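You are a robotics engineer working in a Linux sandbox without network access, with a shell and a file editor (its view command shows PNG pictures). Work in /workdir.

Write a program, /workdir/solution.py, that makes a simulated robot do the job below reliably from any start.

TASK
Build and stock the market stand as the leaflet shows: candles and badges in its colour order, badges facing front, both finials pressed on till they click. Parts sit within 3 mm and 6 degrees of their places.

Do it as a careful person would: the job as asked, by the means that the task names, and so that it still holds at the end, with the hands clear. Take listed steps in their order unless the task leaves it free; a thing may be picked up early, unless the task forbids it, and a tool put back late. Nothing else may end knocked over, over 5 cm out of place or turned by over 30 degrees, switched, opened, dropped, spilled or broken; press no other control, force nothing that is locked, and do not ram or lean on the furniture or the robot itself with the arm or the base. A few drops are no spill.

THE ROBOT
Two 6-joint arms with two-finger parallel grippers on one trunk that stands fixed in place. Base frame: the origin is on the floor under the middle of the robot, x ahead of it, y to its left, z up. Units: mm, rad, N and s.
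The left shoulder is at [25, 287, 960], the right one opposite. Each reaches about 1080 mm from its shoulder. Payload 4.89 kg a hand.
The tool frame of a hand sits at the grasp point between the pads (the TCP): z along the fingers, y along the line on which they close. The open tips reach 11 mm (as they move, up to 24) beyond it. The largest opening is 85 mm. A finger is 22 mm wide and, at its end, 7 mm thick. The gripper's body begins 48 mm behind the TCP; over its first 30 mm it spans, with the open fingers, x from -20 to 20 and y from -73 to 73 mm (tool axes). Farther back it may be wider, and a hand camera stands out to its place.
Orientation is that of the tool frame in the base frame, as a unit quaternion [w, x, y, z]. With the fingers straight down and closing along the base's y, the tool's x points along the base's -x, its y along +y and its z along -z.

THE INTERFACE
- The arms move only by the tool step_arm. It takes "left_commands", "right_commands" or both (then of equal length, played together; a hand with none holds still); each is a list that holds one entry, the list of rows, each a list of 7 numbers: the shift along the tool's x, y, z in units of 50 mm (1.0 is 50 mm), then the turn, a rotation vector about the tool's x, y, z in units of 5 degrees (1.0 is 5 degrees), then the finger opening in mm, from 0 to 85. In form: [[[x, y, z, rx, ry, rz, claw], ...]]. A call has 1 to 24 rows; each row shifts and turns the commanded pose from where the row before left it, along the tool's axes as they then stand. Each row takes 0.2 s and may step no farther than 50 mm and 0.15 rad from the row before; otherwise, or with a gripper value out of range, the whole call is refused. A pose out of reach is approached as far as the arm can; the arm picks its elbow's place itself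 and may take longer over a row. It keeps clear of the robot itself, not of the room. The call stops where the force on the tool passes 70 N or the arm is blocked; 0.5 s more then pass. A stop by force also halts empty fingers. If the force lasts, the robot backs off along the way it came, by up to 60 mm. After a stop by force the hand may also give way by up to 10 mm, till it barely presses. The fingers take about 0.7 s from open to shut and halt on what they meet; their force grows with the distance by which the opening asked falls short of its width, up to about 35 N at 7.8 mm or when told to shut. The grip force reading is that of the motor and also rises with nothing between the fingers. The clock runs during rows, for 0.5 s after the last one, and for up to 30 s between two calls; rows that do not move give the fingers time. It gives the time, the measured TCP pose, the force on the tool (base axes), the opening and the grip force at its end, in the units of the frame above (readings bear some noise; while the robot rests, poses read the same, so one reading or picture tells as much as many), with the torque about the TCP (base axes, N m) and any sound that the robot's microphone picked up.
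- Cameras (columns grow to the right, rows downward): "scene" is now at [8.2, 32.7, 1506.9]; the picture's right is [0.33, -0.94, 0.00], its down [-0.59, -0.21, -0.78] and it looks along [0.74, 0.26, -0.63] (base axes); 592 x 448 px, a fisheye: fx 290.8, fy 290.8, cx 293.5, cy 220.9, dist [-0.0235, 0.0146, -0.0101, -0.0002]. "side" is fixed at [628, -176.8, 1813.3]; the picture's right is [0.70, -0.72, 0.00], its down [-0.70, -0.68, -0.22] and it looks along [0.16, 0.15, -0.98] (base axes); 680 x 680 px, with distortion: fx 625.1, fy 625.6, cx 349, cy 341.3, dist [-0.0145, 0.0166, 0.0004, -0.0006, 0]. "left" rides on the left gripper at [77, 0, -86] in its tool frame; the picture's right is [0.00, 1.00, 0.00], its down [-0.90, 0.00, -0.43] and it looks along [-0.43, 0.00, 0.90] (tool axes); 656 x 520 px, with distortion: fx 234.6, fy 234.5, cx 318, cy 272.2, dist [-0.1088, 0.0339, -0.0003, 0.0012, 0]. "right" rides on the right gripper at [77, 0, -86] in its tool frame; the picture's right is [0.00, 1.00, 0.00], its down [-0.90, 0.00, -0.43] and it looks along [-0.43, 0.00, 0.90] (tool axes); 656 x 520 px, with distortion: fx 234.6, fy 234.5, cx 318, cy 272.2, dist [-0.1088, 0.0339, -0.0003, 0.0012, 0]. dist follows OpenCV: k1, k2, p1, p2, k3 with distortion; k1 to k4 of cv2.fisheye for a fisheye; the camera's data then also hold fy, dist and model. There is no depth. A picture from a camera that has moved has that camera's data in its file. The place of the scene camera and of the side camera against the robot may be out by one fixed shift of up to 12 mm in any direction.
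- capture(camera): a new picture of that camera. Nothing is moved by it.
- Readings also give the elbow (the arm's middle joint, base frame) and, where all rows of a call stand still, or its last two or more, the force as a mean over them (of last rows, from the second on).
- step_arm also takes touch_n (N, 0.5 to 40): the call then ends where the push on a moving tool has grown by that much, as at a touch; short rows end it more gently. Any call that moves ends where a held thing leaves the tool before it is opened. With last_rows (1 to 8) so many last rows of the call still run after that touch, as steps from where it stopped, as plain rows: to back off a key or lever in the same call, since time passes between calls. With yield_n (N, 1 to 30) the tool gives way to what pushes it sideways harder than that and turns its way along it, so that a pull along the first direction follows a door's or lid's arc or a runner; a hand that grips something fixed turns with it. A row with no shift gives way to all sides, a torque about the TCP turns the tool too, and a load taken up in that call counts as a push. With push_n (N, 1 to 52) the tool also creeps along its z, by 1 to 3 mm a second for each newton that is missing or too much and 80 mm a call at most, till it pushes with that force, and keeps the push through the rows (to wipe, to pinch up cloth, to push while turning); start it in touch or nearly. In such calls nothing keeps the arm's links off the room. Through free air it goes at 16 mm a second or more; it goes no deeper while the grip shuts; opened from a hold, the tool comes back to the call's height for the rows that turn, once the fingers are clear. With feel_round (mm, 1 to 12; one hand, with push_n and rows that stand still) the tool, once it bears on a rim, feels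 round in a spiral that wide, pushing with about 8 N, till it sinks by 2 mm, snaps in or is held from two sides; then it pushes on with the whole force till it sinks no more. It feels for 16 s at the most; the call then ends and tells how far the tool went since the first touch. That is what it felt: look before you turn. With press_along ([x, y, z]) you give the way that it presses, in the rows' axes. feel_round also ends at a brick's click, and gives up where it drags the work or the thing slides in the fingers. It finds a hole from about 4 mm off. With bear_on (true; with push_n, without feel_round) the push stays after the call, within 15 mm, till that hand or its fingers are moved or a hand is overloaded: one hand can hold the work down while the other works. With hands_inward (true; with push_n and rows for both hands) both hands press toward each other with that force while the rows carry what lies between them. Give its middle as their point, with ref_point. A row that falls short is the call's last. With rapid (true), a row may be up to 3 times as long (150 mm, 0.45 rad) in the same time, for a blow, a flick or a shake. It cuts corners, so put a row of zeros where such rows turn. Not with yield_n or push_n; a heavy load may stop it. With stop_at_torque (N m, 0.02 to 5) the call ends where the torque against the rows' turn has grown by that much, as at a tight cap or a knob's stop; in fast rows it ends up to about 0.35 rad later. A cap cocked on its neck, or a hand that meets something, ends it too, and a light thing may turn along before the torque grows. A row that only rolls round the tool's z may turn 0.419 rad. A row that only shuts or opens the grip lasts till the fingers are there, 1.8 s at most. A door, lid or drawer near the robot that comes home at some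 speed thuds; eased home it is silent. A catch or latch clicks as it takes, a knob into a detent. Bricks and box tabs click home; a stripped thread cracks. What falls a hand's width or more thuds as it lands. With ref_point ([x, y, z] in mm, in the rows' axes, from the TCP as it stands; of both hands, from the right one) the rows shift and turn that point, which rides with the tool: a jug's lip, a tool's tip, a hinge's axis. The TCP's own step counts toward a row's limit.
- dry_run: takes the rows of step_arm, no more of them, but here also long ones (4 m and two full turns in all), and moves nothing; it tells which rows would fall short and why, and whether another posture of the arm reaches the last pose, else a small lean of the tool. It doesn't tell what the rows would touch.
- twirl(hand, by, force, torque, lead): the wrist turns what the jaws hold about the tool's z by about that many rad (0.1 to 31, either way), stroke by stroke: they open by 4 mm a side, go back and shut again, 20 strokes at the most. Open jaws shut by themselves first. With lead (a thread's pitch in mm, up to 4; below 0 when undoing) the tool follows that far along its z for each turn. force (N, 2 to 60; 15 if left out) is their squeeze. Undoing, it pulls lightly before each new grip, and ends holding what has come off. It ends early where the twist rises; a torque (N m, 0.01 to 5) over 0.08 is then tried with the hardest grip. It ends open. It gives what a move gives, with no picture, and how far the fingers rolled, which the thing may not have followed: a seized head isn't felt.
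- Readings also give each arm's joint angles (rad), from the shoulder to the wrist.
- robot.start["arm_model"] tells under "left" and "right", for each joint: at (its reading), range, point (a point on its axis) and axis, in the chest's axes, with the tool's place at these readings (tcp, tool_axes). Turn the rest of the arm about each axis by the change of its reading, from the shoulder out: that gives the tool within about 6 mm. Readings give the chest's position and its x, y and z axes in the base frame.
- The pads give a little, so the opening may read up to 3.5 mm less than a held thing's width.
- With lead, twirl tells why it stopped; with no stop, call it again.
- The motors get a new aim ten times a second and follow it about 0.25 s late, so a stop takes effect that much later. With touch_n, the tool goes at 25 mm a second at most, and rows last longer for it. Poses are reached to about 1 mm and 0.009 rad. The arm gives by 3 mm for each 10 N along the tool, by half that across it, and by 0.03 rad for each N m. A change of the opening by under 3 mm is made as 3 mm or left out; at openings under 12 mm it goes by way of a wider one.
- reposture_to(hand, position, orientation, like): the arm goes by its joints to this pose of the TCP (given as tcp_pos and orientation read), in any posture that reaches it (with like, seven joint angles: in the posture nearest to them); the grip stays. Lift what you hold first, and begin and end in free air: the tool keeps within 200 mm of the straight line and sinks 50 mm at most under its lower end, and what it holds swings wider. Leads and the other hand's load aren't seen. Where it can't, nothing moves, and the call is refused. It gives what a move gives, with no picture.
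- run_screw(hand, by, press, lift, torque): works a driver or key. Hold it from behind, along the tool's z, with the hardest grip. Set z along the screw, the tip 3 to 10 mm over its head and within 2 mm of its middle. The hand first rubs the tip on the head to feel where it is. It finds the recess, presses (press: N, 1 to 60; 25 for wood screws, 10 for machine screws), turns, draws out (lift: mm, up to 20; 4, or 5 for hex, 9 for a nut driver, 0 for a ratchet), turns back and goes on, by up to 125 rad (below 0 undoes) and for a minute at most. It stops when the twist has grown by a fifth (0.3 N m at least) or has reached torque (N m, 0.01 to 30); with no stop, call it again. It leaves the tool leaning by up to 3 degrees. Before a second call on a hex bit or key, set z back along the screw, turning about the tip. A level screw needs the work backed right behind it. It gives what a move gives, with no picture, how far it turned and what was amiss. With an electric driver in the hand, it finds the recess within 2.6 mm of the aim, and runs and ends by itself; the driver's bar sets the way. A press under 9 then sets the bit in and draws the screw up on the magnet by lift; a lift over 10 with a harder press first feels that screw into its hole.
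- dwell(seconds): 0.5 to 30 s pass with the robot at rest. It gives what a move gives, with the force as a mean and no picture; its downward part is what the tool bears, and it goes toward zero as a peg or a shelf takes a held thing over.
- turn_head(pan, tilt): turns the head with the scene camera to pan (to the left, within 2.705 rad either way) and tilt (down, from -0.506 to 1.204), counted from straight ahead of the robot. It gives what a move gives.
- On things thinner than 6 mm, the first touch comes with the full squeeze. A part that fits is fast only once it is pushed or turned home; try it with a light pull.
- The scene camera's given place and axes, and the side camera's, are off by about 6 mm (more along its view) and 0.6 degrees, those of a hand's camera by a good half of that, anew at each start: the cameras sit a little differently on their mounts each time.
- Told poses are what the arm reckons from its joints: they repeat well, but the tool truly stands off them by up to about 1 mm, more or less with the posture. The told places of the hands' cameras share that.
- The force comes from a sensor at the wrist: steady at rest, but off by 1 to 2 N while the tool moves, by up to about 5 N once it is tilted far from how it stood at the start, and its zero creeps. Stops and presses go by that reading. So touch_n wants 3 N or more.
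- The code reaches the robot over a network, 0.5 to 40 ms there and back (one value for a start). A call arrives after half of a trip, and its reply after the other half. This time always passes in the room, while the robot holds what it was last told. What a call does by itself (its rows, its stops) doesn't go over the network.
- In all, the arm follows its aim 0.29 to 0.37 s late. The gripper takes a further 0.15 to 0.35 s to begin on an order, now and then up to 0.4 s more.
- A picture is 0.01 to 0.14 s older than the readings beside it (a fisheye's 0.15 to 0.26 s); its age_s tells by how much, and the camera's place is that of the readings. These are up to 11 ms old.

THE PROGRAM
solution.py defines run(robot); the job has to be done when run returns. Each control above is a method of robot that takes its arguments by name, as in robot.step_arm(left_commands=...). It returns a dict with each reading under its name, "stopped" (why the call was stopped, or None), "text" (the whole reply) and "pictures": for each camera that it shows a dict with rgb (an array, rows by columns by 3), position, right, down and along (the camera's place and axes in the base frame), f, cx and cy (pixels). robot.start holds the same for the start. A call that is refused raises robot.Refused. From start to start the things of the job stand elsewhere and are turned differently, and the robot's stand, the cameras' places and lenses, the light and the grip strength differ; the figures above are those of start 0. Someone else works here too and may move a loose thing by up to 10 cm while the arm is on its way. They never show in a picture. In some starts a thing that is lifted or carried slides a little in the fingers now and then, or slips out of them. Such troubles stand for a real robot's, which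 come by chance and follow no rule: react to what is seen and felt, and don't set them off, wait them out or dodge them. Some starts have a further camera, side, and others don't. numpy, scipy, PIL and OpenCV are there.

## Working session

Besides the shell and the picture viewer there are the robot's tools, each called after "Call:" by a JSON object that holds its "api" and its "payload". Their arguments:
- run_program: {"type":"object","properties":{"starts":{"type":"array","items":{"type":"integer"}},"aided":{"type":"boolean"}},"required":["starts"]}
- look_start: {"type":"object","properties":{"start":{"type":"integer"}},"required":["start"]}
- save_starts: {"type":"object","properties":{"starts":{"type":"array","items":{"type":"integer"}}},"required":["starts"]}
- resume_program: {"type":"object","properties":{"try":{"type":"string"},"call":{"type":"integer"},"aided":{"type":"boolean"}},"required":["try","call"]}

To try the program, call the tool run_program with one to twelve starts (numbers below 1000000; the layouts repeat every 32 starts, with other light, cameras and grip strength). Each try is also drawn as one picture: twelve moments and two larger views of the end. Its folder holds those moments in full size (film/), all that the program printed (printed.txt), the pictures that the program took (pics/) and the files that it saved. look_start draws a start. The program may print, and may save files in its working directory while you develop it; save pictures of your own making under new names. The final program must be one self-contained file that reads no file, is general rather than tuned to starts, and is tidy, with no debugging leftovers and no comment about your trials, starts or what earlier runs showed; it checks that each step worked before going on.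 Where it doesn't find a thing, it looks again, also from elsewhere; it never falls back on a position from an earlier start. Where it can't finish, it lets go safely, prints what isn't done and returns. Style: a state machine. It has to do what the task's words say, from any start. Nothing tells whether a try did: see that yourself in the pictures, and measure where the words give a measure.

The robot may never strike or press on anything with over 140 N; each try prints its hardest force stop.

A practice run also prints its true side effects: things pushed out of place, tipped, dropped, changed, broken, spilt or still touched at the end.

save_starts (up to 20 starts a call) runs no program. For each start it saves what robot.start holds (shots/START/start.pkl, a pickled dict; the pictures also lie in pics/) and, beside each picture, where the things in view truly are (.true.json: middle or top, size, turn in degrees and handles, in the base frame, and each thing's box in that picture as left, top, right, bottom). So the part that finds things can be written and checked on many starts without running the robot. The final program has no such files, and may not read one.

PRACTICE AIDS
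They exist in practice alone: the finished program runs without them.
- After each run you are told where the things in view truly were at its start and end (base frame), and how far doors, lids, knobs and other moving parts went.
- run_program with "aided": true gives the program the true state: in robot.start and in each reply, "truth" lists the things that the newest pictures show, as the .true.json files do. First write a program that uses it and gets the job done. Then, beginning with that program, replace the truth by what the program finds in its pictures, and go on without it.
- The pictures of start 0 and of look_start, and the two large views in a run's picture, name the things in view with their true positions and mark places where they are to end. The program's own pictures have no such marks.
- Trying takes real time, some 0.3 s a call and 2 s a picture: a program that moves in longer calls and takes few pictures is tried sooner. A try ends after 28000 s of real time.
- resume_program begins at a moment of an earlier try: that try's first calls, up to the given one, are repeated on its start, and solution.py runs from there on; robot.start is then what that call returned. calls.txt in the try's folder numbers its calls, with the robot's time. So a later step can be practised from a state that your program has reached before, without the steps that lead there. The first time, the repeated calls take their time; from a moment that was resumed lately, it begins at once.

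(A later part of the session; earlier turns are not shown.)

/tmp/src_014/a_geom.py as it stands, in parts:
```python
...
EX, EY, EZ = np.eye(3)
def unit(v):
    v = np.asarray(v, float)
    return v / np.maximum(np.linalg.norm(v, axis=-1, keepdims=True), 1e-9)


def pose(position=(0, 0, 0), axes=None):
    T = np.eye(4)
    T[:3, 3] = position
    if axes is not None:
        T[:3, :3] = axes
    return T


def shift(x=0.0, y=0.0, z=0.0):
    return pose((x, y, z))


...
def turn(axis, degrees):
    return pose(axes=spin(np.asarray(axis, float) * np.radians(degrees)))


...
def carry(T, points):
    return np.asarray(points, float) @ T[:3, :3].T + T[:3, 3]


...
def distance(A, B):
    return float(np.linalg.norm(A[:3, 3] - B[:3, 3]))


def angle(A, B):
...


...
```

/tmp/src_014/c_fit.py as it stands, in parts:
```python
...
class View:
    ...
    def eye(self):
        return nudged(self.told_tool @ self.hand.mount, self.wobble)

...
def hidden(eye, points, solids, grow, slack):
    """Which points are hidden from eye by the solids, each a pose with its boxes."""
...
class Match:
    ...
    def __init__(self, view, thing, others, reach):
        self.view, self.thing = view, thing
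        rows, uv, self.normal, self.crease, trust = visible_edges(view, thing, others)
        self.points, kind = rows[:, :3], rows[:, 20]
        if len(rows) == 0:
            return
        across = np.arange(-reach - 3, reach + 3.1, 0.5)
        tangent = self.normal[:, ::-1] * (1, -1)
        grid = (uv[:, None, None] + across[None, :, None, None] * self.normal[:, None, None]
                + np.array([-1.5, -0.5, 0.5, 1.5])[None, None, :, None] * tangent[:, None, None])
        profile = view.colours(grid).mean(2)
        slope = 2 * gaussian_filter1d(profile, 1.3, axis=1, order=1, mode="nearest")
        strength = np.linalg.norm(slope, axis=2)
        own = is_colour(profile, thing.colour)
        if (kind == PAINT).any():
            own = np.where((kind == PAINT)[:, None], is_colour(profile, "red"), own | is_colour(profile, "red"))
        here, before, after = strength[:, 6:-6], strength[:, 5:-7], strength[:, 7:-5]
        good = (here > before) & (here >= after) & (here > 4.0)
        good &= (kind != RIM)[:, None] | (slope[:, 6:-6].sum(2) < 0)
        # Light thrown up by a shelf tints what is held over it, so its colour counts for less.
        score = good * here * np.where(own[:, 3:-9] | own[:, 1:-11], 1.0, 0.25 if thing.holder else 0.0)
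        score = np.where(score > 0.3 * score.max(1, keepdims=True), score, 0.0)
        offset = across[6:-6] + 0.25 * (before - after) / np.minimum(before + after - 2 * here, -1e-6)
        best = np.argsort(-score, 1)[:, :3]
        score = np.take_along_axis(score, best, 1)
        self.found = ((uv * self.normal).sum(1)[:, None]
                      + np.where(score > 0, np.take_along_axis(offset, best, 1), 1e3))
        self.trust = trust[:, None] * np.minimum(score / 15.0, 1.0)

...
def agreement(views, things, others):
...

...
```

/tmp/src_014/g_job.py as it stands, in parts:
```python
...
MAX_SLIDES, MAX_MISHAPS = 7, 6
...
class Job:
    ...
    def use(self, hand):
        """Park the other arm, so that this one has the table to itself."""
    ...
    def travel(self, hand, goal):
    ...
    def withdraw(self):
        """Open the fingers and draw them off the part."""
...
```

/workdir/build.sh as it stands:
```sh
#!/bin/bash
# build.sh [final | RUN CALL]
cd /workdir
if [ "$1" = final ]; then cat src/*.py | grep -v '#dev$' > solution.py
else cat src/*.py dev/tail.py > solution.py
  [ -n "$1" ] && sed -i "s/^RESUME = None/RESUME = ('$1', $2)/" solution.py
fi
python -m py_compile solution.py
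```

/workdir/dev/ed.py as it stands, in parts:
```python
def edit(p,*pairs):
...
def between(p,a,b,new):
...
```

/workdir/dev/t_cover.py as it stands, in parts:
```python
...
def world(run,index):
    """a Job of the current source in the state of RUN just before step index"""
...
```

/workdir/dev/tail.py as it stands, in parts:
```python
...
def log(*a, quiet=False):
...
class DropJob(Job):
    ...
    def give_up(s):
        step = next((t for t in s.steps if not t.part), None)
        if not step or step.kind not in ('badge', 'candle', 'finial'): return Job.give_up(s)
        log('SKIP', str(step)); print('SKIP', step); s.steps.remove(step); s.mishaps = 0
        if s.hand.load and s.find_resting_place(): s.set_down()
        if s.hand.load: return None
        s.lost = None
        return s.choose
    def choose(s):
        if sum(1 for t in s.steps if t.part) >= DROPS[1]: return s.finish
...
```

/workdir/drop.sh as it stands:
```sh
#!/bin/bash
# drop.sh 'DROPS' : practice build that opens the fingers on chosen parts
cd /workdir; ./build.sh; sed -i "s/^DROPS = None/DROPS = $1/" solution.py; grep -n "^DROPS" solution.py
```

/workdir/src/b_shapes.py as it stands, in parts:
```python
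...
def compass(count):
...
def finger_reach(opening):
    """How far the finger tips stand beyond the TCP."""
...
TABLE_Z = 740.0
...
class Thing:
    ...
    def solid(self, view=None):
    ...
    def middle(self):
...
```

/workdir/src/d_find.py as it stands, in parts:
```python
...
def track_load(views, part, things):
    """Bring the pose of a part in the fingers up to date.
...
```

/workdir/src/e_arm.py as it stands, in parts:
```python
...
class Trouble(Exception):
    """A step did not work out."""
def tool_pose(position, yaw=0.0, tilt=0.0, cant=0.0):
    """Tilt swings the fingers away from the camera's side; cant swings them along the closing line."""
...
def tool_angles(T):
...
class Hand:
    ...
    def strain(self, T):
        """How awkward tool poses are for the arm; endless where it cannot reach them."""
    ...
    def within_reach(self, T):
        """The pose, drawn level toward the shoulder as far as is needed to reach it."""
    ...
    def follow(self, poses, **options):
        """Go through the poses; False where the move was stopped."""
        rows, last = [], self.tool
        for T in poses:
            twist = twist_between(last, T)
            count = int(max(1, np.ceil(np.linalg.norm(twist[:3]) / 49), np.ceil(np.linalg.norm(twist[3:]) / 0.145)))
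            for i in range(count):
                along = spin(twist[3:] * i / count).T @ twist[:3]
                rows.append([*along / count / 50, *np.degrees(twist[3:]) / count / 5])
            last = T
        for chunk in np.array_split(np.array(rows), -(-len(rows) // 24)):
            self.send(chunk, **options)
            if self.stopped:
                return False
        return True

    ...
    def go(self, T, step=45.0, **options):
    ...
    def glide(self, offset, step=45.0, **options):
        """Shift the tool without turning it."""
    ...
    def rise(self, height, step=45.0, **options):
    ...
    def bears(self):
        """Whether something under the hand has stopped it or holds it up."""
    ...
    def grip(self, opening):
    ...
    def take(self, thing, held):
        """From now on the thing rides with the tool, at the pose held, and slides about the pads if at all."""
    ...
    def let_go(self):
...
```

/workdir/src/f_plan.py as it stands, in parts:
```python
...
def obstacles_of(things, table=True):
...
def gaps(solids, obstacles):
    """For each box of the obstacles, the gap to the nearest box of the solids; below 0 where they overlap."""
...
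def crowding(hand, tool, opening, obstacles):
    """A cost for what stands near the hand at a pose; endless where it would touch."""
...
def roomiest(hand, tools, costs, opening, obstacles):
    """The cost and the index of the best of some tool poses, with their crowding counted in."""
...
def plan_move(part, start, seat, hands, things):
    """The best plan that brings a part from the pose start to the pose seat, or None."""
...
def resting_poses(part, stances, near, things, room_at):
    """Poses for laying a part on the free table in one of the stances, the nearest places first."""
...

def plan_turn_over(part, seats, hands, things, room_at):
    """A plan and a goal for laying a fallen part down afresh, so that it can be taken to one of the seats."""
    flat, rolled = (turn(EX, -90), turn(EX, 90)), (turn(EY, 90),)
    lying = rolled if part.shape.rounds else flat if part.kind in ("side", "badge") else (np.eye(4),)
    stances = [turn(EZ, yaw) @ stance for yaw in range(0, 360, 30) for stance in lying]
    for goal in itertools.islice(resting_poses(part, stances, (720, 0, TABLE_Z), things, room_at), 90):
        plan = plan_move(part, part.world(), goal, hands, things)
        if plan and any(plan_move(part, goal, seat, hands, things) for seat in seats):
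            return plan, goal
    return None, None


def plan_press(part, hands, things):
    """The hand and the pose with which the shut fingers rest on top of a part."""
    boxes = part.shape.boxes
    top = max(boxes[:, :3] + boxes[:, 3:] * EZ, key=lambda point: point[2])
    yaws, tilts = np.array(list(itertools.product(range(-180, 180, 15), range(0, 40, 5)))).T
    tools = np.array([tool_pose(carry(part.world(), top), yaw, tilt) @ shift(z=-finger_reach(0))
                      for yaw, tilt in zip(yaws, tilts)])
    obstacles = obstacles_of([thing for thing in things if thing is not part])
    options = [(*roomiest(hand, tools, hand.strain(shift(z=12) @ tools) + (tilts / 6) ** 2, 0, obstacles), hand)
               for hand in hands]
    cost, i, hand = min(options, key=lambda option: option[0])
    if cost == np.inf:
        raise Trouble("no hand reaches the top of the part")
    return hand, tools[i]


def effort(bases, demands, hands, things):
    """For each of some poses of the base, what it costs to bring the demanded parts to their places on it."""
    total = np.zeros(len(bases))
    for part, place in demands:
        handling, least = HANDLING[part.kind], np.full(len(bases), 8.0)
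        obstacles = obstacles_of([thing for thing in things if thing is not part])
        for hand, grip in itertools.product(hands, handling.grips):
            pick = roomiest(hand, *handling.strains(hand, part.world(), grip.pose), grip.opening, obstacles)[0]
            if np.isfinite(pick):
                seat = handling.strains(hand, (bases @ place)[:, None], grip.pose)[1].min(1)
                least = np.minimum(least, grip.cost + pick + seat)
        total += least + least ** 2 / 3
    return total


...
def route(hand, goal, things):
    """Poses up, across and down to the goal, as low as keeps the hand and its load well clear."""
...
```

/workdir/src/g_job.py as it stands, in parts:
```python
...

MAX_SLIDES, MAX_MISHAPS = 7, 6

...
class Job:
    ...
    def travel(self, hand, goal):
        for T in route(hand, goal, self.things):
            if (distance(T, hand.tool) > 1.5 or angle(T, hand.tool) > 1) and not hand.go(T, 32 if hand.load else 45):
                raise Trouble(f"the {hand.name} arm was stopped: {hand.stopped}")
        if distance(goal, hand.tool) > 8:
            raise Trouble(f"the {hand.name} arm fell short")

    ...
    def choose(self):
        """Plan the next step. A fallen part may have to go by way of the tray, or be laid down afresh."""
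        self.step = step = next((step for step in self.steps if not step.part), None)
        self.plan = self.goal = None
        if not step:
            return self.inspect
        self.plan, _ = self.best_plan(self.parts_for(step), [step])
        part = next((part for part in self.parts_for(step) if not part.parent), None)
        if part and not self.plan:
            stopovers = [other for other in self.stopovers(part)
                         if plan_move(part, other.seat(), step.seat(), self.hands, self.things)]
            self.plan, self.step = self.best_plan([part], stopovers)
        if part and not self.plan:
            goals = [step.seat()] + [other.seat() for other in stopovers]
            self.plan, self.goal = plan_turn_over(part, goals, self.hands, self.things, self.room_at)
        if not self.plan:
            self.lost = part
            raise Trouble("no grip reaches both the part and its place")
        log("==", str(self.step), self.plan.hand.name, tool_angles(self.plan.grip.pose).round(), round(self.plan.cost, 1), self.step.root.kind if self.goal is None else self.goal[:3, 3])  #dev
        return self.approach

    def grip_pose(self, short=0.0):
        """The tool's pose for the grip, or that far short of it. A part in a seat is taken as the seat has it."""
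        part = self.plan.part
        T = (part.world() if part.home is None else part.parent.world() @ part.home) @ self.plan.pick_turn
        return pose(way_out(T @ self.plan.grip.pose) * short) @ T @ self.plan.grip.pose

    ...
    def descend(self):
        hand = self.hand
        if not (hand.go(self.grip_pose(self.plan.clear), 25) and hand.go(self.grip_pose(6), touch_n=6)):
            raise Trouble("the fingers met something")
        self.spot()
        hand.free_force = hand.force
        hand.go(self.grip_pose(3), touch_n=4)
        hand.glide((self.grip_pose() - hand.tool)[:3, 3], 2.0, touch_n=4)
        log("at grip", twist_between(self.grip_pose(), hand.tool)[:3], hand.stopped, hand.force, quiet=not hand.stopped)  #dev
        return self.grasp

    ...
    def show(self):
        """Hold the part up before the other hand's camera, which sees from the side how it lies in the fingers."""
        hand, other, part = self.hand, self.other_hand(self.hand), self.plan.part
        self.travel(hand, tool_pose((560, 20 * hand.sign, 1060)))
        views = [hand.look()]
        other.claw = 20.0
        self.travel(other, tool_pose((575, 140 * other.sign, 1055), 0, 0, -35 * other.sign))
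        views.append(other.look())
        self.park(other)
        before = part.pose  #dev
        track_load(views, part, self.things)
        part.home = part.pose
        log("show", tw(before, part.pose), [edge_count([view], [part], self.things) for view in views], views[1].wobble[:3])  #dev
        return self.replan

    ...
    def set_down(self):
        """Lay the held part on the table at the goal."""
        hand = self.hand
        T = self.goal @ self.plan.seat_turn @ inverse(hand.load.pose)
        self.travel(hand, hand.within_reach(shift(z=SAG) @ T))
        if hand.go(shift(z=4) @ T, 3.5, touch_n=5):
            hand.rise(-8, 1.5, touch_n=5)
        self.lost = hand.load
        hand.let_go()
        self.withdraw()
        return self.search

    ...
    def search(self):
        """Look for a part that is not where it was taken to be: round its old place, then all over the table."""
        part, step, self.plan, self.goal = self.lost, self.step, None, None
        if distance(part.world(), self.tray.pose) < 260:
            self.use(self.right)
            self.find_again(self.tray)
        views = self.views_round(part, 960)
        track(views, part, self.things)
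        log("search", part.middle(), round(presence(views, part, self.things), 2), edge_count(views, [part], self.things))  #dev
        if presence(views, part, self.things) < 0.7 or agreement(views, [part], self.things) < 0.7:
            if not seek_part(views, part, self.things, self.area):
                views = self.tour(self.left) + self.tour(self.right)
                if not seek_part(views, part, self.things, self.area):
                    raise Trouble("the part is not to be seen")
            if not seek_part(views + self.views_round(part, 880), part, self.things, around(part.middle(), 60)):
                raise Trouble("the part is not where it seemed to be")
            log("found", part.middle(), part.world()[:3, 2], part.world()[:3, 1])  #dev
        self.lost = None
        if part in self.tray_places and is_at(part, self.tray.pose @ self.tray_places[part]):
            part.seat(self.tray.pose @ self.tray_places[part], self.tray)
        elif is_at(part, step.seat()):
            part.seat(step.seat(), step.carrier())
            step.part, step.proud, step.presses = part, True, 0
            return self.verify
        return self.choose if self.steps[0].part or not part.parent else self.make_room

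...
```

```bash
cd /workdir; cat > /tmp/e3.py <<'EOF'
exec(open('dev/ed.py').read())
edit('c_fit.py',
('''        # Light thrown up by a shelf tints what is held over it, so its colour counts for less.
        score = good * here * np.where(own[:, 3:-9] | own[:, 1:-11], 1.0, 0.25 if thing.holder else 0.0)
''','''        # Light thrown up from below tints a held part and a candle's flank, so their colour counts for less.
        tinted = thing.holder or (thing.kind == "candle" and not thing.parent)
        score = good * here * np.where(own[:, 3:-9] | own[:, 1:-11], 1.0, 0.25 if tinted else 0.0)
'''))
edit('e_arm.py',
('''        """Go through the poses; False where the move was stopped."""
        rows, last''','''        """Go through the poses; False where the move was stopped."""
        rows, last'''))
between('f_plan.py','def plan_turn_over','def effort','''def plan_turn_over(part, seats, hands, things, room_at):
    """A plan and a goal for laying a fallen part down afresh, so that it can be taken to one of the seats."""
    flat, rolled = (turn(EX, -90), turn(EX, 90)), (turn(EY, 90),)
    lying = rolled if part.shape.rounds else flat if part.kind in ("side", "badge") else (np.eye(4),)
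    stances = [turn(EZ, yaw) @ stance for yaw in range(0, 360, 30) for stance in lying]
    options = []
    for goal in itertools.islice(resting_poses(part, stances, (720, 0, TABLE_Z), things, room_at), 120):
        plan = plan_move(part, part.world(), goal, hands, things)
        onward = [plan_move(part, goal, seat, hands, things) for seat in seats] if plan else []
        if any(onward):
            options.append((plan.cost + 2 * min(each.cost for each in onward if each), plan, goal))
        if len(options) == 8:
            break
    return min(options, key=lambda option: option[0], default=(0, None, None))[1:]


def fingers_on(point, hands, obstacles, stiffness, drag=(0, 0, 0)):
    """Cost, hand and pose for resting the shut fingers on a point and drawing them on by drag."""
    yaws, tilts = np.array(list(itertools.product(range(-180, 180, 15), range(0, 40, 5)))).T
    tools = np.array([tool_pose(point, yaw, tilt) @ shift(z=-finger_reach(0)) for yaw, tilt in zip(yaws, tilts)])
    options = []
    for hand in hands:
        costs = hand.strain(shift(z=12) @ tools) + stiffness * tilts ** 2
        if any(drag):
            costs += hand.strain(pose(drag) @ tools) + [crowding(hand, pose(drag) @ T, 0, obstacles) for T in tools]
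        cost, i = roomiest(hand, tools, costs, 0, obstacles)
        options.append((cost, hand, tools[i]))
    return min(options, key=lambda option: option[0])


def plan_press(part, hands, things):
    """The hand and the pose with which the shut fingers rest on top of a part."""
    boxes = part.shape.boxes
    top = carry(part.world(), max(boxes[:, :3] + boxes[:, 3:] * EZ, key=lambda point: point[2]))
    cost, hand, T = fingers_on(top, hands, obstacles_of([thing for thing in things if thing is not part]), 1 / 36)
    if cost == np.inf:
        raise Trouble("no hand reaches the top of the part")
    return hand, T


def plan_nudge(part, hands, things, area):
    """The hand, its pose on top of a hemmed-in part, and the shift by which it drags that clear; or None."""
    T, boxes = part.solid()
    obstacles = middles, axes, halves = obstacles_of([thing for thing in things if thing is not part])
    rising = middles[:, 2] + (np.abs(axes[..., 2]) * halves).sum(1) > carry(T, part.shape.corners)[:, 2].min() + 4
    column = part.middle() + np.arange(0, 70, 0.5)[:, None] * EZ
    top = column[hidden(column[-1] + 100 * EZ, column, [(T, boxes)], 0.1, 0) | (column == column[0]).all(1)][-1]
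    options = []
    for way in compass(16):
        rooms = []
        for drag in np.arange(0, 61, 6.0)[:, None] * way:
            rooms.append(np.minimum(gaps([(pose(drag) @ T, boxes)], obstacles)[rising], 22))
            on_table = all(low + 50 < at < high - 50 for at, (low, high) in zip(top + drag, area))
            if (rooms[-1] < np.minimum(rooms[0] - 1, 2)).any() or (len(rooms) > 1 and not on_table):
                break
            if len(rooms) > 2:
                options.append((((22 - rooms[-1]) ** 2).sum() + np.linalg.norm(drag), drag))
    for _, drag in sorted(options, key=lambda option: option[0])[:12]:
        for ahead in (0, 4):
            cost, hand, tool = fingers_on(top + ahead * unit(drag), hands, obstacles, 1 / 200, drag)
            if cost < np.inf:
                return hand, tool, drag
    return None


''')
edit('g_job.py',
('MAX_SLIDES, MAX_MISHAPS = 7, 6','MAX_SLIDES, MAX_MISHAPS = 7, 9'),
('''        if not step:
            return self.inspect
''','''        if not step:
            return self.inspect
        if self.mishaps > MAX_MISHAPS:
            return self.give_up
'''),
('''        if not self.plan:
            self.lost = part
            raise Trouble("no grip reaches both the part and its place")
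''','''        if not self.plan:
            self.lost = part
            return self.nudge
'''),
('''    def grip_pose(self, short=0.0):''','''    def nudge(self):
        """Drag a part that no grip can take clear of what hems it in, with the shut fingers on its top."""
        found = self.lost and plan_nudge(self.lost, self.hands, self.things, self.area)
        if found:
            hand, T, drag = found
            self.use(hand)
            hand.claw = 0.0
            self.travel(hand, hand.within_reach(shift(z=30) @ T))
            if hand.go(shift(z=5) @ T, 5.0, touch_n=4):
                hand.rise(-10, 1.5, touch_n=4)
            log("nudge", hand.name, tool_angles(T).round(), drag, (hand.tool - T)[:3, 3], hand.force)  #dev
            hand.glide(drag, 4.0, touch_n=10)
            hand.rise(30, 10)
            self.lost.pose = pose(drag / 2) @ self.lost.pose
        raise Trouble("no grip reaches both the part and its place")

    def grip_pose(self, short=0.0):'''),
('''        log("at grip",''','''        if self.plan.grip.grounded and not hand.bears():
            hand.rise(-4, 1.0, touch_n=3.5)
        log("at grip",'''),
('''        before = part.pose  #dev
        track_load(views, part, self.things)
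        part.home = part.pose
''','''        before = part.pose  #dev
        hand.take(part, part.pose)
        track_load(views, part, self.things)
        part.home, part.play = part.pose, np.minimum(part.play, 0.4)
'''),
('''        self.lost = hand.load
        hand.let_go()
''','''        self.lost, self.mishaps = hand.load, self.mishaps + 1
        hand.let_go()
'''),
('agreement(views, [part], self.things) < 0.7:\n            if not seek','agreement(views, [part], self.things) < 0.85:\n            if not seek'),
('''        for T in route(hand, goal, self.things):
            if (distance(T, hand.tool) > 1.5 or angle(T, hand.tool) > 1) and not hand.go(T, 32 if hand.load else 45):
''','''        for T in route(hand, goal, self.things):
            if (distance(T, hand.tool) > 1.5 or angle(T, hand.tool) > 1) and not hand.go(T, 32 if hand.load else 45):
'''))
edit('../dev/tail.py',("""        s.lost = None
        return s.choose""","""        s.lost = None
        if s.plan and s.hand is s.plan.hand and distance(s.hand.tool, s.grip_pose()) < s.plan.clear: s.withdraw()
        return s.choose"""))
EOF
python /tmp/e3.py; cat dev/t_cover.py; cat /tmp/fake.py
```

```text
# planning coverage for fallen parts: t_cover.py RUN KIND N
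exec(open('/workdir/dev/lib.py').read()); OFFLINE=0; log=lambda *a,**k:None
import copyreg
def world(run,index):
    """a Job of the current source in the state of RUN just before step index"""
    key=f'/tmp/w_{run}.pkl'
    if not os.path.exists(key):
        G={'__name__':'sol'}; exec(compile(open(f'/workdir/runs/{run}/solution.py').read(),'sol','exec'),G)
        G['OFFLINE']=1; G['log']=lambda *a,**k:None; G['print']=lambda *a,**k:None
        J=G['Job']; job=J(G['Recorder'](None,G['load_record'](run)))
        def stop(s): raise SystemError
        J.choose=stop
        try: job.run()
        except SystemError: pass
        g=level_grid(*WORK_AREA,CELL,TABLE_Z); T=job.things
        b0=G['ColourMap'](job.views,job.things); 
        pickle.dump(([(t.kind,t.colour,t.pose,T.index(t.parent) if t.parent else None,job.tray_places.get(t)) for t in T],job.room_at(g)),open(key,'wb'))
    ts,room=pickle.load(open(key,'rb')); r=R0(load_record(run)[0] if 0 else unpack(pickle.load(open(f'/workdir/runs/{run}/record.pkl','rb')))); r.Refused=KeyError
    J=Job(r); J.things=[Thing(k,c,T) for k,c,T,_,_ in ts]; J.tray_places={}
    for t,(_,_,T,p,tp) in zip(J.things,ts):
        if p is not None: t.parent=J.things[p]; t.home=T
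        if tp is not None: J.tray_places[t]=tp
    J.base,J.tray,J.leaflet=J.things[:3]; J.parts=J.things[3:]
    J.room_at=lambda s: room[tuple(np.moveaxis(np.clip(np.round((np.asarray(s)[...,:2]-(WORK_AREA[0][0],WORK_AREA[1][0]))/CELL).astype(int),0,np.array(room.shape)-1),-1,0))]
    J.steps=leaflet_steps(J.base,'blue orange purple green'.split(),'yellow purple green red'.split())
    for s in J.steps[:index]:
        s.part=J.parts_for(s)[0]; s.part.seat(s.seat(),s.carrier())
    return J
IDX={'side':(1,),'badge':(4,5,6,7),'candle':(8,9,10,11),'post':(13,),'finial':(16,)}
def fallen(J,rng):
    step=next(s for s in J.steps if not s.part); part=J.parts_for(step)[0]; m=part.middle()
    obs=obstacles_of([t for t in J.things if t is not part],table=False)
    while True:
        st=turn(EY,90) if part.shape.rounds else turn(EX,rng.choice([-90,90]))
        st=turn(EZ,rng.uniform(0,360))@st; c=carry(st,part.shape.corners); xy=m[:2]+rng.normal(0,60,2)
        for z in (740,756):
            T=pose((*xy,z)-np.r_[carry(st,part.shape.middle)[:2],c[:,2].min()])@st
            ontray=(np.abs(carry(inverse(J.tray.pose),(*xy,z))[:2])<(115,140)).all()
            if xy[0]>600 and gaps([(shift(z=.1)@T,part.shape.boxes)],obs).min()>0 and ontray==(z>750):
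                part.lay(T); return part
if __name__=='__main__':
    rng=np.random.default_rng(1)
    for kind in sys.argv[2].split(','):
        out=[]
        for run in sys.argv[1].split(','):
            for _ in range(int(sys.argv[3])):
                J=world('013_start'+run,int(rng.choice(IDX[kind]))); part=fallen(J,rng); t=time.time(); T=part.world()
                face='' if part.shape.rounds else 'U' if T[2,1]<0 else 'D'
                try:
                    J.choose(); p=J.plan; how='turn' if J.goal is not None else J.step.root.kind
                    a=T@p.pick_turn@p.grip.pose; b=(J.goal if J.goal is not None else J.step.seat())@p.seat_turn@p.grip.pose
                    how+=f"({p.grip.width},{180-lean_of(a):.0f}>{180-lean_of(b):.0f},c{p.cost:.0f})"
                except Trouble: how=f'NONE{part.middle().round()}'
                out.append(f"{face}{how}{time.time()-t:.0f}s")
        print(kind,' '.join(out),flush=True)
# dry check with survey pictures: nearest recorded picture per capture
exec(open('/workdir/dev/lib.py').read()); exec(open('/workdir/dev/tail.py').read()); OFFLINE=1
st,sh=pickle.load(open('/workdir/runs/007_start5/shots.pkl','rb'))
class Fake:
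    start=st; Refused=KeyError
    def __init__(s):
        s.r=dict(st); s.T={}
        for n in('left','right'): s.T[n]=Hand(s,n).tool
    def step_arm(s,**k):
        for n in s.T:
            if n+'_commands' in k:
                rows=k[n+'_commands'][0]; assert len(rows)<=24
                for r in rows:
                    assert np.linalg.norm(r[:3])<=1 and np.linalg.norm(r[3:6])*np.radians(5)<=.15
                    s.T[n]=s.T[n]@pose(np.array(r[:3])*50,spin(np.radians(np.array(r[3:6])*5)))
                x,y,z,w=Rotation.from_matrix(s.T[n][:3,:3]).as_quat(); s.r[n+'_tcp_pos']=s.T[n][:3,3]; s.r[n+'_orientation']=[w,x,y,z]; s.r[n+'_opening']=r[6] or J.plan.grip.width
        s.r['heard']='snap'; return s.r
    def capture(s,camera):
        p=min([x for x in sh if x['cam']==camera],key=lambda x:distance(x['tool'],s.T[camera])+3*angle(x['tool'],s.T[camera]))
        return {'pictures':{camera:p}}
Hand.trust=lambda s,v:None
_t=track
track=lambda *a:(_t(*a) and 0) or 1
presence_=presence
J=Job(Fake())
rl=J.read_leaflet
def rl2():
    global presence,track,track_load,refit,fit,agreement
    agreement=presence=lambda *a,**k:1; track=lambda *a:1; track_load=refit=fit=lambda *a:None
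    return rl()
J.read_leaflet=rl2; J.run()
```

```bash
cd /workdir; python - <<'EOF'
s=open('dev/t_cover.py').read()
s=s.replace("J.choose(); p=J.plan; how=","nx=J.choose(); p=J.plan\n                    if nx==J.nudge: raise Trouble\n                    how=")
s=s.replace("how=f'NONE{part.middle().round()}'","n=plan_nudge(part,J.hands,J.things,((560,1280),(-600,600))); how=f'NUDGE{n[2][:2].round()}' if n else f'NONE{part.middle().round()}'")
open('dev/t_cover.py','w').write(s)
EOF
(timeout 550 python dev/t_cover.py 132,135,139,141 badge,finial 4 > /tmp/c1.txt 2>&1 &  timeout 550 python dev/t_cover.py 132,135,139,141 candle,post,side 3 > /tmp/c2.txt 2>&1; wait); cat /tmp/c1.txt /tmp/c2.txt
```

```text
badge Dtray(36,48>42,c7)0s UNUDGE[-7. 17.]6s UNUDGE[-13. -13.]6s Uturn(56,48>48,c12)6s Ubase(36,48>42,c9)0s Dtray(36,48>42,c8)0s Dtray(36,48>42,c7)0s DNUDGE[-18.   0.]16s Dturn(36,8>8,c6)8s Dturn(36,8>8,c5)10s DNUDGE[-39.  16.]6s Dtray(36,48>42,c8)0s Dtray(36,48>42,c8)0s DNUDGE[-11.   5.]8s Utray(36,40>50,c12)1s Dtray(36,40>50,c8)0s
finial base(20,35>58,c5)0s base(20,40>50,c2)0s base(20,40>50,c3)0s base(20,35>58,c6)0s base(20,35>58,c7)0s base(20,40>50,c2)0s base(20,32>58,c4)0s base(20,40>50,c2)0s base(20,40>50,c2)0s base(20,40>50,c2)0s base(20,40>50,c2)0s turn(20,8>8,c2)11s base(20,40>50,c2)0s base(20,40>50,c2)0s base(20,24>66,c5)0s turn(20,22>22,c6)13s
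candle base(22,32>58,c4)0s base(22,42>50,c5)0s base(22,48>42,c2)0s base(22,48>42,c2)0s base(22,40>50,c2)0s base(22,40>50,c2)0s base(22,40>50,c2)0s turn(22,0>0,c1)7s base(22,48>42,c2)0s tray(22,35>58,c6)1s tray(22,42>50,c5)1s base(22,42>50,c8)0s
post turn(14,24>24,c3)6s turn(14,32>32,c4)7s turn(14,40>40,c4)6s base(14,40>50,c3)0s turn(14,8>8,c3)11s base(14,40>50,c2)0s turn(14,24>24,c3)6s NUDGE[11.  5.]4s base(14,40>50,c2)0s base(14,40>50,c2)0s base(14,24>66,c6)0s turn(14,24>24,c3)10s
side Dturn(60,8>8,c3)2s Uturn(60,0>0,c3)2s Uturn(60,16>16,c3)2s Dbase(26,40>50,c3)0s Uturn(60,8>8,c3)3s Dturn(60,40>40,c5)3s Uturn(60,8>8,c3)3s Dturn(60,16>16,c3)2s Dbase(26,40>50,c6)0s Ubase(60,40>50,c3)0s Dturn(60,0>0,c4)5s Dbase(60,40>50,c3)0s
```

```bash
cd /workdir; ./build.sh; timeout 500 python /tmp/fake.py 2>&1 | tail -3; ./drop.sh '([[4],[5],[6],[7],[8,9],[10,11],[12,13]], 14, [[14]])'; rm -rf /tmp/src_015; cp -r src /tmp/src_015
```

```text
[0 0s p0] verify [0. 0. 0. 0. 0. 0.] (0, 0) 1
[0 0s p0] inspect [(1.0, 1), (1.0, 1), (1.0, 1), (1.0, 1), (1.0, 1), (1.0, 1), (1.0, 1), (1.0, 1), (1.0, 1), (1.0, 1), (1.0, 1), (1.0, 1), (1.0, 1), (1.0, 1), (1.0, 1), (1.0, 1), (1.0, 1)]
The stand is built and stocked.
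2333:DROPS = ([[4],[5],[6],[7],[8,9],[10,11],[12,13]], 14, [[14]])
```

Call:
{"api": "run_program", "payload": {"starts": [152,153,154,155,156,157]}}

```text
start 152: the program ran to its end; ended at 2138 s after 1403 calls; force stops 0; side effects: none; picture: runs/015_start152/film.png
truly, at the start (base frame, mm): stall stand base middle [752.0, 62.0, 750.0], turned 167.0 degrees; stepped side middle [900.0, -240.0, 794.0], turned -90.0 degrees; stepped side middle [900.0, -295.0, 794.0], turned -90.0 degrees; badge shelf middle [780.0, 358.0, 762.0], turned -18.0 degrees; candle shelf middle [807.0, 444.0, 762.0], turned -18.0 degrees; badge card middle [707.0, -176.0, 772.0], turned -90.0 degrees; badge card middle [707.0, -292.0, 772.0], turned -90.0 degrees; badge card middle [707.0, -118.0, 772.0], turned -90.0 degrees; badge card middle [707.0, -234.0, 772.0], turned -90.0 degrees; stall candle middle [775.0, -234.0, 786.0], turned -90.0 degrees; stall candle middle [775.0, -118.0, 786.0], turned -90.0 degrees; stall candle middle [775.0, -292.0, 786.0], turned -90.0 degrees; stall candle middle [775.0, -176.0, 786.0], turned -90.0 degrees; sign post middle [945.0, -115.0, 809.0], turned -90.0 degrees; sign post middle [945.0, -175.0, 809.0], turned -90.0 degrees; stall sign middle [757.0, 287.0, 774.0], turned -18.0 degrees
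truly, at the end (base frame, mm): stall stand base middle [670.0, 81.0, 750.0], turned -89.0 degrees; stepped side middle [669.0, 206.0, 798.0], turned -89.0 degrees; stepped side middle [673.0, -44.0, 798.0], turned -89.0 degrees; badge shelf middle [700.0, 82.0, 838.0], turned -89.0 degrees; candle shelf middle [640.0, 81.0, 802.0], turned -89.0 degrees; badge card middle [696.0, 148.0, 863.0], turned -89.0 degrees; badge card middle [696.0, 103.0, 863.0], turned -89.0 degrees; badge card middle [698.0, 59.0, 863.0], turned -89.0 degrees; badge card middle [757.0, -283.0, 759.0], turned -151.0 degrees; stall candle middle [639.0, 162.0, 802.0], turned -74.0 degrees; stall candle middle [639.0, 108.0, 802.0], turned -74.0 degrees; stall candle middle [640.0, 54.0, 802.0], turned -74.0 degrees; stall candle middle [641.0, -1.0, 802.0], turned -89.0 degrees; sign post middle [702.0, -19.0, 896.0], turned -81.0 degrees; sign post middle [699.0, 181.0, 896.0], turned -44.0 degrees; stall sign middle [700.0, 82.0, 932.0], turned -89.0 degrees
The leaflet shows the badges blue, orange, purple, green and the candles yellow, purple, green, red.
brown side: the side is not where it was
blue badge: dev drop
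orange badge: dev drop
orange badge: the part does not go in
purple badge: dev drop
purple badge: the part does not go in
purple badge: the part does not go in
green badge: dev drop
green badge: no grip reaches both the part and its place
green badge: no grip reaches both the part and its place
green badge: no grip reaches both the part and its place
green badge: no grip reaches both the part and its place
green badge: no grip reaches both the part and its place
green badge: no grip reaches both the part and its place
green badge: no grip reaches both the part and its place
green badge: no grip reaches both the part and its place
green badge: no grip reaches both the part and its place
SKIP green badge
purple candle: dev drop
red candle: dev drop
amber post: dev drop
Not done: no click was heard from 2 finial(s).
{'calls': 1403, 't': 2138.2, 'pics': 290} 3159 247

start 153: the program ran to its end; ended at 1908 s after 1198 calls; force stops 0; side effects: none; picture: runs/015_start153/film.png
truly, at the start (base frame, mm): stall stand base middle [739.0, 122.0, 750.0], turned 142.0 degrees; stepped side middle [900.0, -240.0, 794.0], turned -90.0 degrees; stepped side middle [900.0, -295.0, 794.0], turned -90.0 degrees; badge shelf middle [800.0, 390.0, 762.0], turned 0.0 degrees; candle shelf middle [800.0, 480.0, 762.0], turned 0.0 degrees; badge card middle [707.0, -176.0, 772.0], turned -90.0 degrees; badge card middle [707.0, -292.0, 772.0], turned -90.0 degrees; badge card middle [707.0, -118.0, 772.0], turned -90.0 degrees; badge card middle [707.0, -234.0, 772.0], turned -90.0 degrees; stall candle middle [775.0, -234.0, 786.0], turned -90.0 degrees; stall candle middle [775.0, -118.0, 786.0], turned -90.0 degrees; stall candle middle [775.0,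 -292.0, 786.0], turned -90.0 degrees; stall candle middle [775.0, -176.0, 786.0], turned -90.0 degrees; sign post middle [945.0, -115.0, 809.0], turned -90.0 degrees; sign post middle [945.0, -175.0, 809.0], turned -90.0 degrees; stall sign middle [800.0, 315.0, 774.0], turned 0.0 degrees
truly, at the end (base frame, mm): stall stand base middle [742.0, 81.0, 750.0], turned -99.0 degrees; stepped side middle [722.0, -42.0, 798.0], turned -100.0 degrees; stepped side middle [764.0, 204.0, 798.0], turned -99.0 degrees; badge shelf middle [773.0, 76.0, 838.0], turned -100.0 degrees; candle shelf middle [713.0, 87.0, 802.0], turned -100.0 degrees; badge card middle [740.0, -97.0, 759.0], turned -120.0 degrees; badge card middle [772.0, 99.0, 863.0], turned -100.0 degrees; badge card middle [765.0, 55.0, 863.0], turned -100.0 degrees; badge card middle [758.0, 12.0, 863.0], turned 80.0 degrees; stall candle middle [727.0, 166.0, 802.0], turned -84.0 degrees; stall candle middle [717.0, 113.0, 802.0], turned -126.0 degrees; stall candle middle [708.0, 59.0, 802.0], turned -84.0 degrees; stall candle middle [699.0, 6.0, 802.0], turned -105.0 degrees; sign post middle [756.0, -23.0, 896.0], turned -54.0 degrees; sign post middle [789.0, 175.0, 896.0], turned -52.0 degrees; stall sign middle [772.0, 76.0, 932.0], turned -100.0 degrees
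The leaflet shows the badges blue, orange, purple, green and the candles yellow, purple, green, red.
blue badge: dev drop
blue badge: no grip reaches both the part and its place
blue badge: no grip reaches both the part and its place
blue badge: no grip reaches both the part and its place
blue badge: no grip reaches both the part and its place
blue badge: no grip reaches both the part and its place
blue badge: no grip reaches both the part and its place
blue badge: no grip reaches both the part and its place
blue badge: no grip reaches both the part and its place
blue badge: no grip reaches both the part and its place
SKIP blue badge
orange badge: dev drop
purple badge: dev drop
green badge: dev drop
green badge: the fingers did not close on the part
green badge: the part slipped out of the fingers
green badge: no grip reaches both the part and its place
green badge: no grip reaches both the part and its place
green badge: no grip reaches both the part and its place
green badge: no grip reaches both the part and its place
green badge: no grip reaches both the part and its place
purple candle: dev drop
red candle: dev drop
amber post: dev drop
Not done: no click was heard from 2 finial(s).
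{'calls': 1198, 't': 1907.8, 'pics': 289} 2661 281

start 154: the program ran to its end; ended at 2289 s after 1421 calls; force stops 2, the hardest at 70 N; side effects: none; picture: runs/015_start154/film.png
truly, at the start (base frame, mm): stall stand base middle [891.0, 50.0, 750.0], turned -172.0 degrees; stepped side middle [984.0, -299.0, 794.0], turned -91.0 degrees; stepped side middle [982.0, -354.0, 794.0], turned -91.0 degrees; badge shelf middle [905.0, 337.0, 762.0], turned 3.0 degrees; candle shelf middle [900.0, 427.0, 762.0], turned 3.0 degrees; badge card middle [793.0, -231.0, 772.0], turned -91.0 degrees; badge card middle [790.0, -346.0, 772.0], turned -91.0 degrees; badge card middle [794.0, -173.0, 772.0], turned -91.0 degrees; badge card middle [791.0, -288.0, 772.0], turned -91.0 degrees; stall candle middle [859.0, -290.0, 786.0], turned -91.0 degrees; stall candle middle [862.0, -174.0, 786.0], turned -91.0 degrees; stall candle middle [858.0, -348.0, 786.0], turned -91.0 degrees; stall candle middle [860.0, -232.0, 786.0], turned -91.0 degrees; sign post middle [1032.0, -175.0, 809.0], turned -91.0 degrees; sign post middle [1030.0, -235.0, 809.0], turned -91.0 degrees; stall sign middle [859.0, 233.0, 772.0], turned -174.0 degrees
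truly, at the end (base frame, mm): stall stand base middle [773.0, 30.0, 750.0], turned -84.0 degrees; stepped side middle [760.0, 155.0, 798.0], turned -84.0 degrees; stepped side middle [787.0, -94.0, 798.0], turned -84.0 degrees; badge shelf middle [803.0, 34.0, 838.0], turned -84.0 degrees; candle shelf middle [743.0, 27.0, 802.0], turned -84.0 degrees; badge card middle [796.0, 100.0, 863.0], turned -84.0 degrees; badge card middle [828.0, -366.0, 759.0], turned -100.0 degrees; badge card middle [857.0, -190.0, 759.0], turned -99.0 degrees; badge card middle [807.0, -33.0, 863.0], turned -84.0 degrees; stall candle middle [733.0, 107.0, 802.0], turned -150.0 degrees; stall candle middle [740.0, 52.0, 802.0], turned -68.0 degrees; stall candle middle [745.0, 0.0, 802.0], turned -58.0 degrees; stall candle middle [751.0, -55.0, 802.0], turned -58.0 degrees; sign post middle [792.0, 133.0, 896.0], turned -98.0 degrees; sign post middle [1118.0, -280.0, 752.0], turned -72.0 degrees; stall sign middle [859.0, 233.0, 772.0], turned -174.0 degrees
The leaflet shows the badges blue, orange, purple, green and the candles yellow, purple, green, red.
blue badge: dev drop
orange badge: dev drop
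orange badge: no grip reaches both the part and its place
orange badge: no grip reaches both the part and its place
orange badge: the fingers did not close on the part
orange badge: the fingers did not close on the part
orange badge: the fingers did not close on the part
orange badge: the fingers did not close on the part
orange badge: the fingers did not close on the part
orange badge: the fingers did not close on the part
orange badge: the fingers did not close on the part
SKIP orange badge
purple badge: dev drop
purple badge: no grip reaches both the part and its place
purple badge: no grip reaches both the part and its place
purple badge: no grip reaches both the part and its place
purple badge: no grip reaches both the part and its place
purple badge: no grip reaches both the part and its place
purple badge: no grip reaches both the part and its place
purple badge: no grip reaches both the part and its place
purple badge: no grip reaches both the part and its place
purple badge: no grip reaches both the part and its place
SKIP purple badge
green badge: dev drop
green badge: the part slipped out of the fingers
yellow candle: dev drop
red candle: dev drop
amber post: dev drop
amber post: no grip reaches both the part and its place
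amber post: no grip reaches both the part and its place
amber post: no grip reaches both the part and its place
amber post: no grip reaches both the part and its place
amber post: no grip reaches both the part and its place
amber post: no grip reaches both the part and its place
amber post: no grip reaches both the part and its place
amber post: no grip reaches both the part and its place
amber post: no grip reaches both the part and its place
amber post: no grip reaches both the part and its place
Not done: amber post, cream sign, red finial, red finial
{'calls': 1421, 't': 2288.6, 'pics': 374} 3201 373

start 155: the program ran to its end; ended at 4398 s after 3356 calls; force stops 2, the hardest at 99 N; side effects: none; picture: runs/015_start155/film.png
truly, at the start (base frame, mm): stall stand base middle [800.0, 54.0, 750.0], turned 172.0 degrees; stepped side middle [908.0, -244.0, 794.0], turned -90.0 degrees; stepped side middle [907.0, -299.0, 794.0], turned -90.0 degrees; badge shelf middle [756.0, 352.0, 762.0], turned 20.0 degrees; candle shelf middle [825.0, 459.0, 762.0], turned -164.0 degrees; badge card middle [715.0, -180.0, 772.0], turned -90.0 degrees; badge card middle [715.0, -296.0, 772.0], turned -90.0 degrees; badge card middle [715.0, -122.0, 772.0], turned -90.0 degrees; badge card middle [715.0, -238.0, 772.0], turned -90.0 degrees; stall candle middle [783.0, -238.0, 786.0], turned -90.0 degrees; stall candle middle [783.0, -122.0, 786.0], turned -90.0 degrees; stall candle middle [782.0, -296.0, 786.0], turned -90.0 degrees; stall candle middle [783.0, -180.0, 786.0], turned -90.0 degrees; sign post middle [953.0, -119.0, 809.0], turned -90.0 degrees; sign post middle [953.0, -179.0, 809.0], turned -90.0 degrees; stall sign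 middle [781.0, 282.0, 774.0], turned 20.0 degrees
truly, at the end (base frame, mm): stall stand base middle [741.0, 74.0, 750.0], turned 143.0 degrees; stepped side middle [641.0, 149.0, 798.0], turned 143.0 degrees; stepped side middle [841.0, -2.0, 798.0], turned 143.0 degrees; badge shelf middle [723.0, 50.0, 838.0], turned -37.0 degrees; candle shelf middle [760.0, 97.0, 802.0], turned 143.0 degrees; badge card middle [778.0, 13.0, 863.0], turned 143.0 degrees; badge card middle [743.0, 39.0, 863.0], turned 143.0 degrees; badge card middle [724.0, 140.0, 811.0], turned -67.0 degrees; badge card middle [673.0, 92.0, 863.0], turned 143.0 degrees; stall candle middle [824.0, 48.0, 802.0], turned -37.0 degrees; stall candle middle [782.0, 82.0, 802.0], turned 175.0 degrees; stall candle middle [738.0, 114.0, 802.0], turned -145.0 degrees; stall candle middle [854.0, 152.0, 751.0], turned -6.0 degrees; sign post middle [643.0, 110.0, 896.0], turned -82.0 degrees; sign post middle [802.0, -11.0, 896.0], turned 154.0 degrees; stall sign middle [723.0, 49.0, 932.0], turned -37.0 degrees
The leaflet shows the badges blue, orange, purple, green and the candles yellow, purple, green, red.
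blue badge: dev drop
orange badge: dev drop
orange badge: no grip reaches both the part and its place
orange badge: the part does not go in
purple badge: dev drop
purple badge: the fingers did not close on the part
purple badge: the fingers did not close on the part
purple badge: the fingers did not close on the part
purple badge: the fingers did not close on the part
purple badge: the fingers did not close on the part
purple badge: the fingers did not close on the part
purple badge: the fingers did not close on the part
purple badge: the part slipped out of the fingers
SKIP purple badge
green badge: dev drop
green badge: no grip reaches both the part and its place
green badge: no grip reaches both the part and its place
green badge: no grip reaches both the part and its place
green badge: no grip reaches both the part and its place
green badge: no grip reaches both the part and its place
green badge: no grip reaches both the part and its place
yellow candle: dev drop
green candle: dev drop
red candle: the part does not go in
red candle: the part does not go in
red candle: the part does not go in
red candle: the part does not go in
red candle: the part does not go in
red candle: the part does not go in
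red candle: the part does not go in
red candle: the part does not go in
red candle: the part does not go in
red candle: the part does not go in
SKIP red candle
amber post: dev drop
Not done: no click was heard from 1 finial(s).
{'calls': 3356, 't': 4397.8, 'pics': 524} 7566 304

start 156: the program ran to its end; ended at 1905 s after 1278 calls; force stops 0; side effects: none; picture: runs/015_start156/film.png
truly, at the start (base frame, mm): stall stand base middle [873.0, 49.0, 750.0], turned 105.0 degrees; stepped side middle [950.0, -290.0, 794.0], turned -90.0 degrees; stepped side middle [950.0, -345.0, 794.0], turned -90.0 degrees; badge shelf middle [850.0, 340.0, 762.0], turned 0.0 degrees; candle shelf middle [881.0, 420.0, 762.0], turned -178.0 degrees; badge card middle [757.0, -226.0, 772.0], turned -90.0 degrees; badge card middle [757.0, -342.0, 772.0], turned -90.0 degrees; badge card middle [757.0, -168.0, 772.0], turned -90.0 degrees; badge card middle [757.0, -284.0, 772.0], turned -90.0 degrees; stall candle middle [825.0, -284.0, 786.0], turned -90.0 degrees; stall candle middle [825.0, -168.0, 786.0], turned -90.0 degrees; stall candle middle [825.0, -342.0, 786.0], turned -90.0 degrees; stall candle middle [825.0, -226.0, 786.0], turned -90.0 degrees; sign post middle [995.0, -165.0, 809.0], turned -90.0 degrees; sign post middle [995.0, -225.0, 809.0], turned -90.0 degrees; stall sign middle [850.0, 265.0, 774.0], turned 0.0 degrees
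truly, at the end (base frame, mm): stall stand base middle [719.0, 31.0, 750.0], turned 87.0 degrees; stepped side middle [711.0, -93.0, 798.0], turned 87.0 degrees; stepped side middle [725.0, 157.0, 798.0], turned 87.0 degrees; badge shelf middle [688.0, 34.0, 838.0], turned -93.0 degrees; candle shelf middle [747.0, 30.0, 802.0], turned 87.0 degrees; badge card middle [688.0, -32.0, 863.0], turned -93.0 degrees; badge card middle [690.0, 12.0, 863.0], turned 87.0 degrees; badge card middle [693.0, 56.0, 863.0], turned 87.0 degrees; badge card middle [763.0, -343.0, 772.0], turned 90.0 degrees; stall candle middle [742.0, -50.0, 802.0], turned -92.0 degrees; stall candle middle [745.0, 3.0, 803.0], turned -93.0 degrees; stall candle middle [748.0, 57.0, 802.0], turned -93.0 degrees; stall candle middle [751.0, 110.0, 802.0], turned -93.0 degrees; sign post middle [693.0, 134.0, 896.0], turned -78.0 degrees; sign post middle [682.0, -66.0, 896.0], turned -50.0 degrees; stall sign middle [687.0, 34.0, 932.0], turned -93.0 degrees
The leaflet shows the badges blue, orange, purple, green and the candles yellow, purple, green, red.
blue badge: dev drop
blue badge: the part slipped out of the fingers
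blue badge: the fingers did not close on the part
blue badge: the part slipped out of the fingers
orange badge: dev drop
purple badge: dev drop
green badge: dev drop
green badge: the part slipped out of the fingers
green badge: the part slipped out of the fingers
green badge: no grip reaches both the part and its place
green badge: no grip reaches both the part and its place
green badge: no grip reaches both the part and its place
green badge: no grip reaches both the part and its place
green badge: no grip reaches both the part and its place
SKIP green badge
yellow candle: dev drop
red candle: dev drop
amber post: dev drop
Not done: no click was heard from 2 finial(s).
{'calls': 1278, 't': 1905.4, 'pics': 271} 2713 211

start 157: the program ran to its end; ended at 2308 s after 1421 calls; force stops 1, the hardest at 70 N; side effects: none; picture: runs/015_start157/film.png
truly, at the start (base frame, mm): stall stand base middle [818.0, 34.0, 750.0], turned 176.0 degrees; stepped side middle [951.0, -352.0, 794.0], turned -93.0 degrees; stepped side middle [948.0, -407.0, 794.0], turned -93.0 degrees; badge shelf middle [850.0, 290.0, 762.0], turned 0.0 degrees; candle shelf middle [850.0, 380.0, 762.0], turned 0.0 degrees; badge card middle [763.0, -277.0, 772.0], turned -93.0 degrees; badge card middle [756.0, -393.0, 772.0], turned -93.0 degrees; badge card middle [766.0, -219.0, 772.0], turned -93.0 degrees; badge card middle [759.0, -335.0, 772.0], turned -93.0 degrees; stall candle middle [827.0, -339.0, 786.0], turned -93.0 degrees; stall candle middle [833.0, -223.0, 786.0], turned -93.0 degrees; stall candle middle [824.0, -397.0, 786.0], turned -93.0 degrees; stall candle middle [830.0, -281.0, 786.0], turned -93.0 degrees; sign post middle [1003.0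, -229.0, 809.0], turned -93.0 degrees; sign post middle [1000.0, -289.0, 809.0], turned -93.0 degrees; stall sign middle [850.0, 215.0, 774.0], turned 0.0 degrees
truly, at the end (base frame, mm): stall stand base middle [768.0, -6.0, 750.0], turned -100.0 degrees; stepped side middle [790.0, 117.0, 798.0], turned -100.0 degrees; stepped side middle [747.0, -129.0, 798.0], turned -100.0 degrees; badge shelf middle [798.0, -11.0, 838.0], turned -100.0 degrees; candle shelf middle [739.0, -1.0, 802.0], turned -100.0 degrees; badge card middle [787.0, -298.0, 759.0], turned -95.0 degrees; badge card middle [724.0, -355.0, 751.0], turned -96.0 degrees; badge card middle [703.0, -445.0, 743.0], turned 59.0 degrees; badge card middle [783.0, -75.0, 863.0], turned -100.0 degrees; stall candle middle [752.0, 79.0, 802.0], turned -84.0 degrees; stall candle middle [742.0, 25.0, 802.0], turned -85.0 degrees; stall candle middle [733.0, -28.0, 802.0], turned -108.0 degrees; stall candle middle [724.0, -81.0, 802.0], turned -85.0 degrees; sign post middle [814.0, 87.0, 896.0], turned -85.0 degrees; sign post middle [740.0, -499.0, 747.0], turned -60.0 degrees; stall sign middle [850.0, 215.0, 774.0], turned 0.0 degrees
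The leaflet shows the badges blue, orange, purple, green and the candles yellow, purple, green, red.
blue badge: dev drop
blue badge: the fingers did not close on the part
blue badge: the fingers did not close on the part
blue badge: the fingers did not close on the part
blue badge: the fingers did not close on the part
blue badge: the fingers did not close on the part
blue badge: the fingers did not close on the part
blue badge: the fingers did not close on the part
blue badge: the fingers did not close on the part
blue badge: the fingers did not close on the part
SKIP blue badge
orange badge: dev drop
orange badge: no grip reaches both the part and its place
orange badge: no grip reaches both the part and its place
orange badge: no grip reaches both the part and its place
orange badge: no grip reaches both the part and its place
orange badge: no grip reaches both the part and its place
orange badge: no grip reaches both the part and its place
orange badge: no grip reaches both the part and its place
orange badge: no grip reaches both the part and its place
orange badge: no grip reaches both the part and its place
SKIP orange badge
purple badge: dev drop
purple badge: no grip reaches both the part and its place
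purple badge: no grip reaches both the part and its place
purple badge: no grip reaches both the part and its place
purple badge: no grip reaches both the part and its place
purple badge: no grip reaches both the part and its place
purple badge: no grip reaches both the part and its place
purple badge: no grip reaches both the part and its place
purple badge: no grip reaches both the part and its place
SKIP purple badge
green badge: dev drop
green badge: no grip reaches both the part and its place
purple candle: dev drop
green candle: dev drop
amber post: dev drop
amber post: the part slipped out of the fingers
amber post: the post is not where it was
amber post: no grip reaches both the part and its place
amber post: no grip reaches both the part and its place
amber post: the post is not where it was
amber post: the post is not where it was
amber post: the post is not where it was
amber post: the post is not where it was
amber post: no grip reaches both the part and its place
amber post: the post is not where it was
Not done: amber post, cream sign, red finial, red finial
{'calls': 1421, 't': 2307.8, 'pics': 363} 3124 340
```

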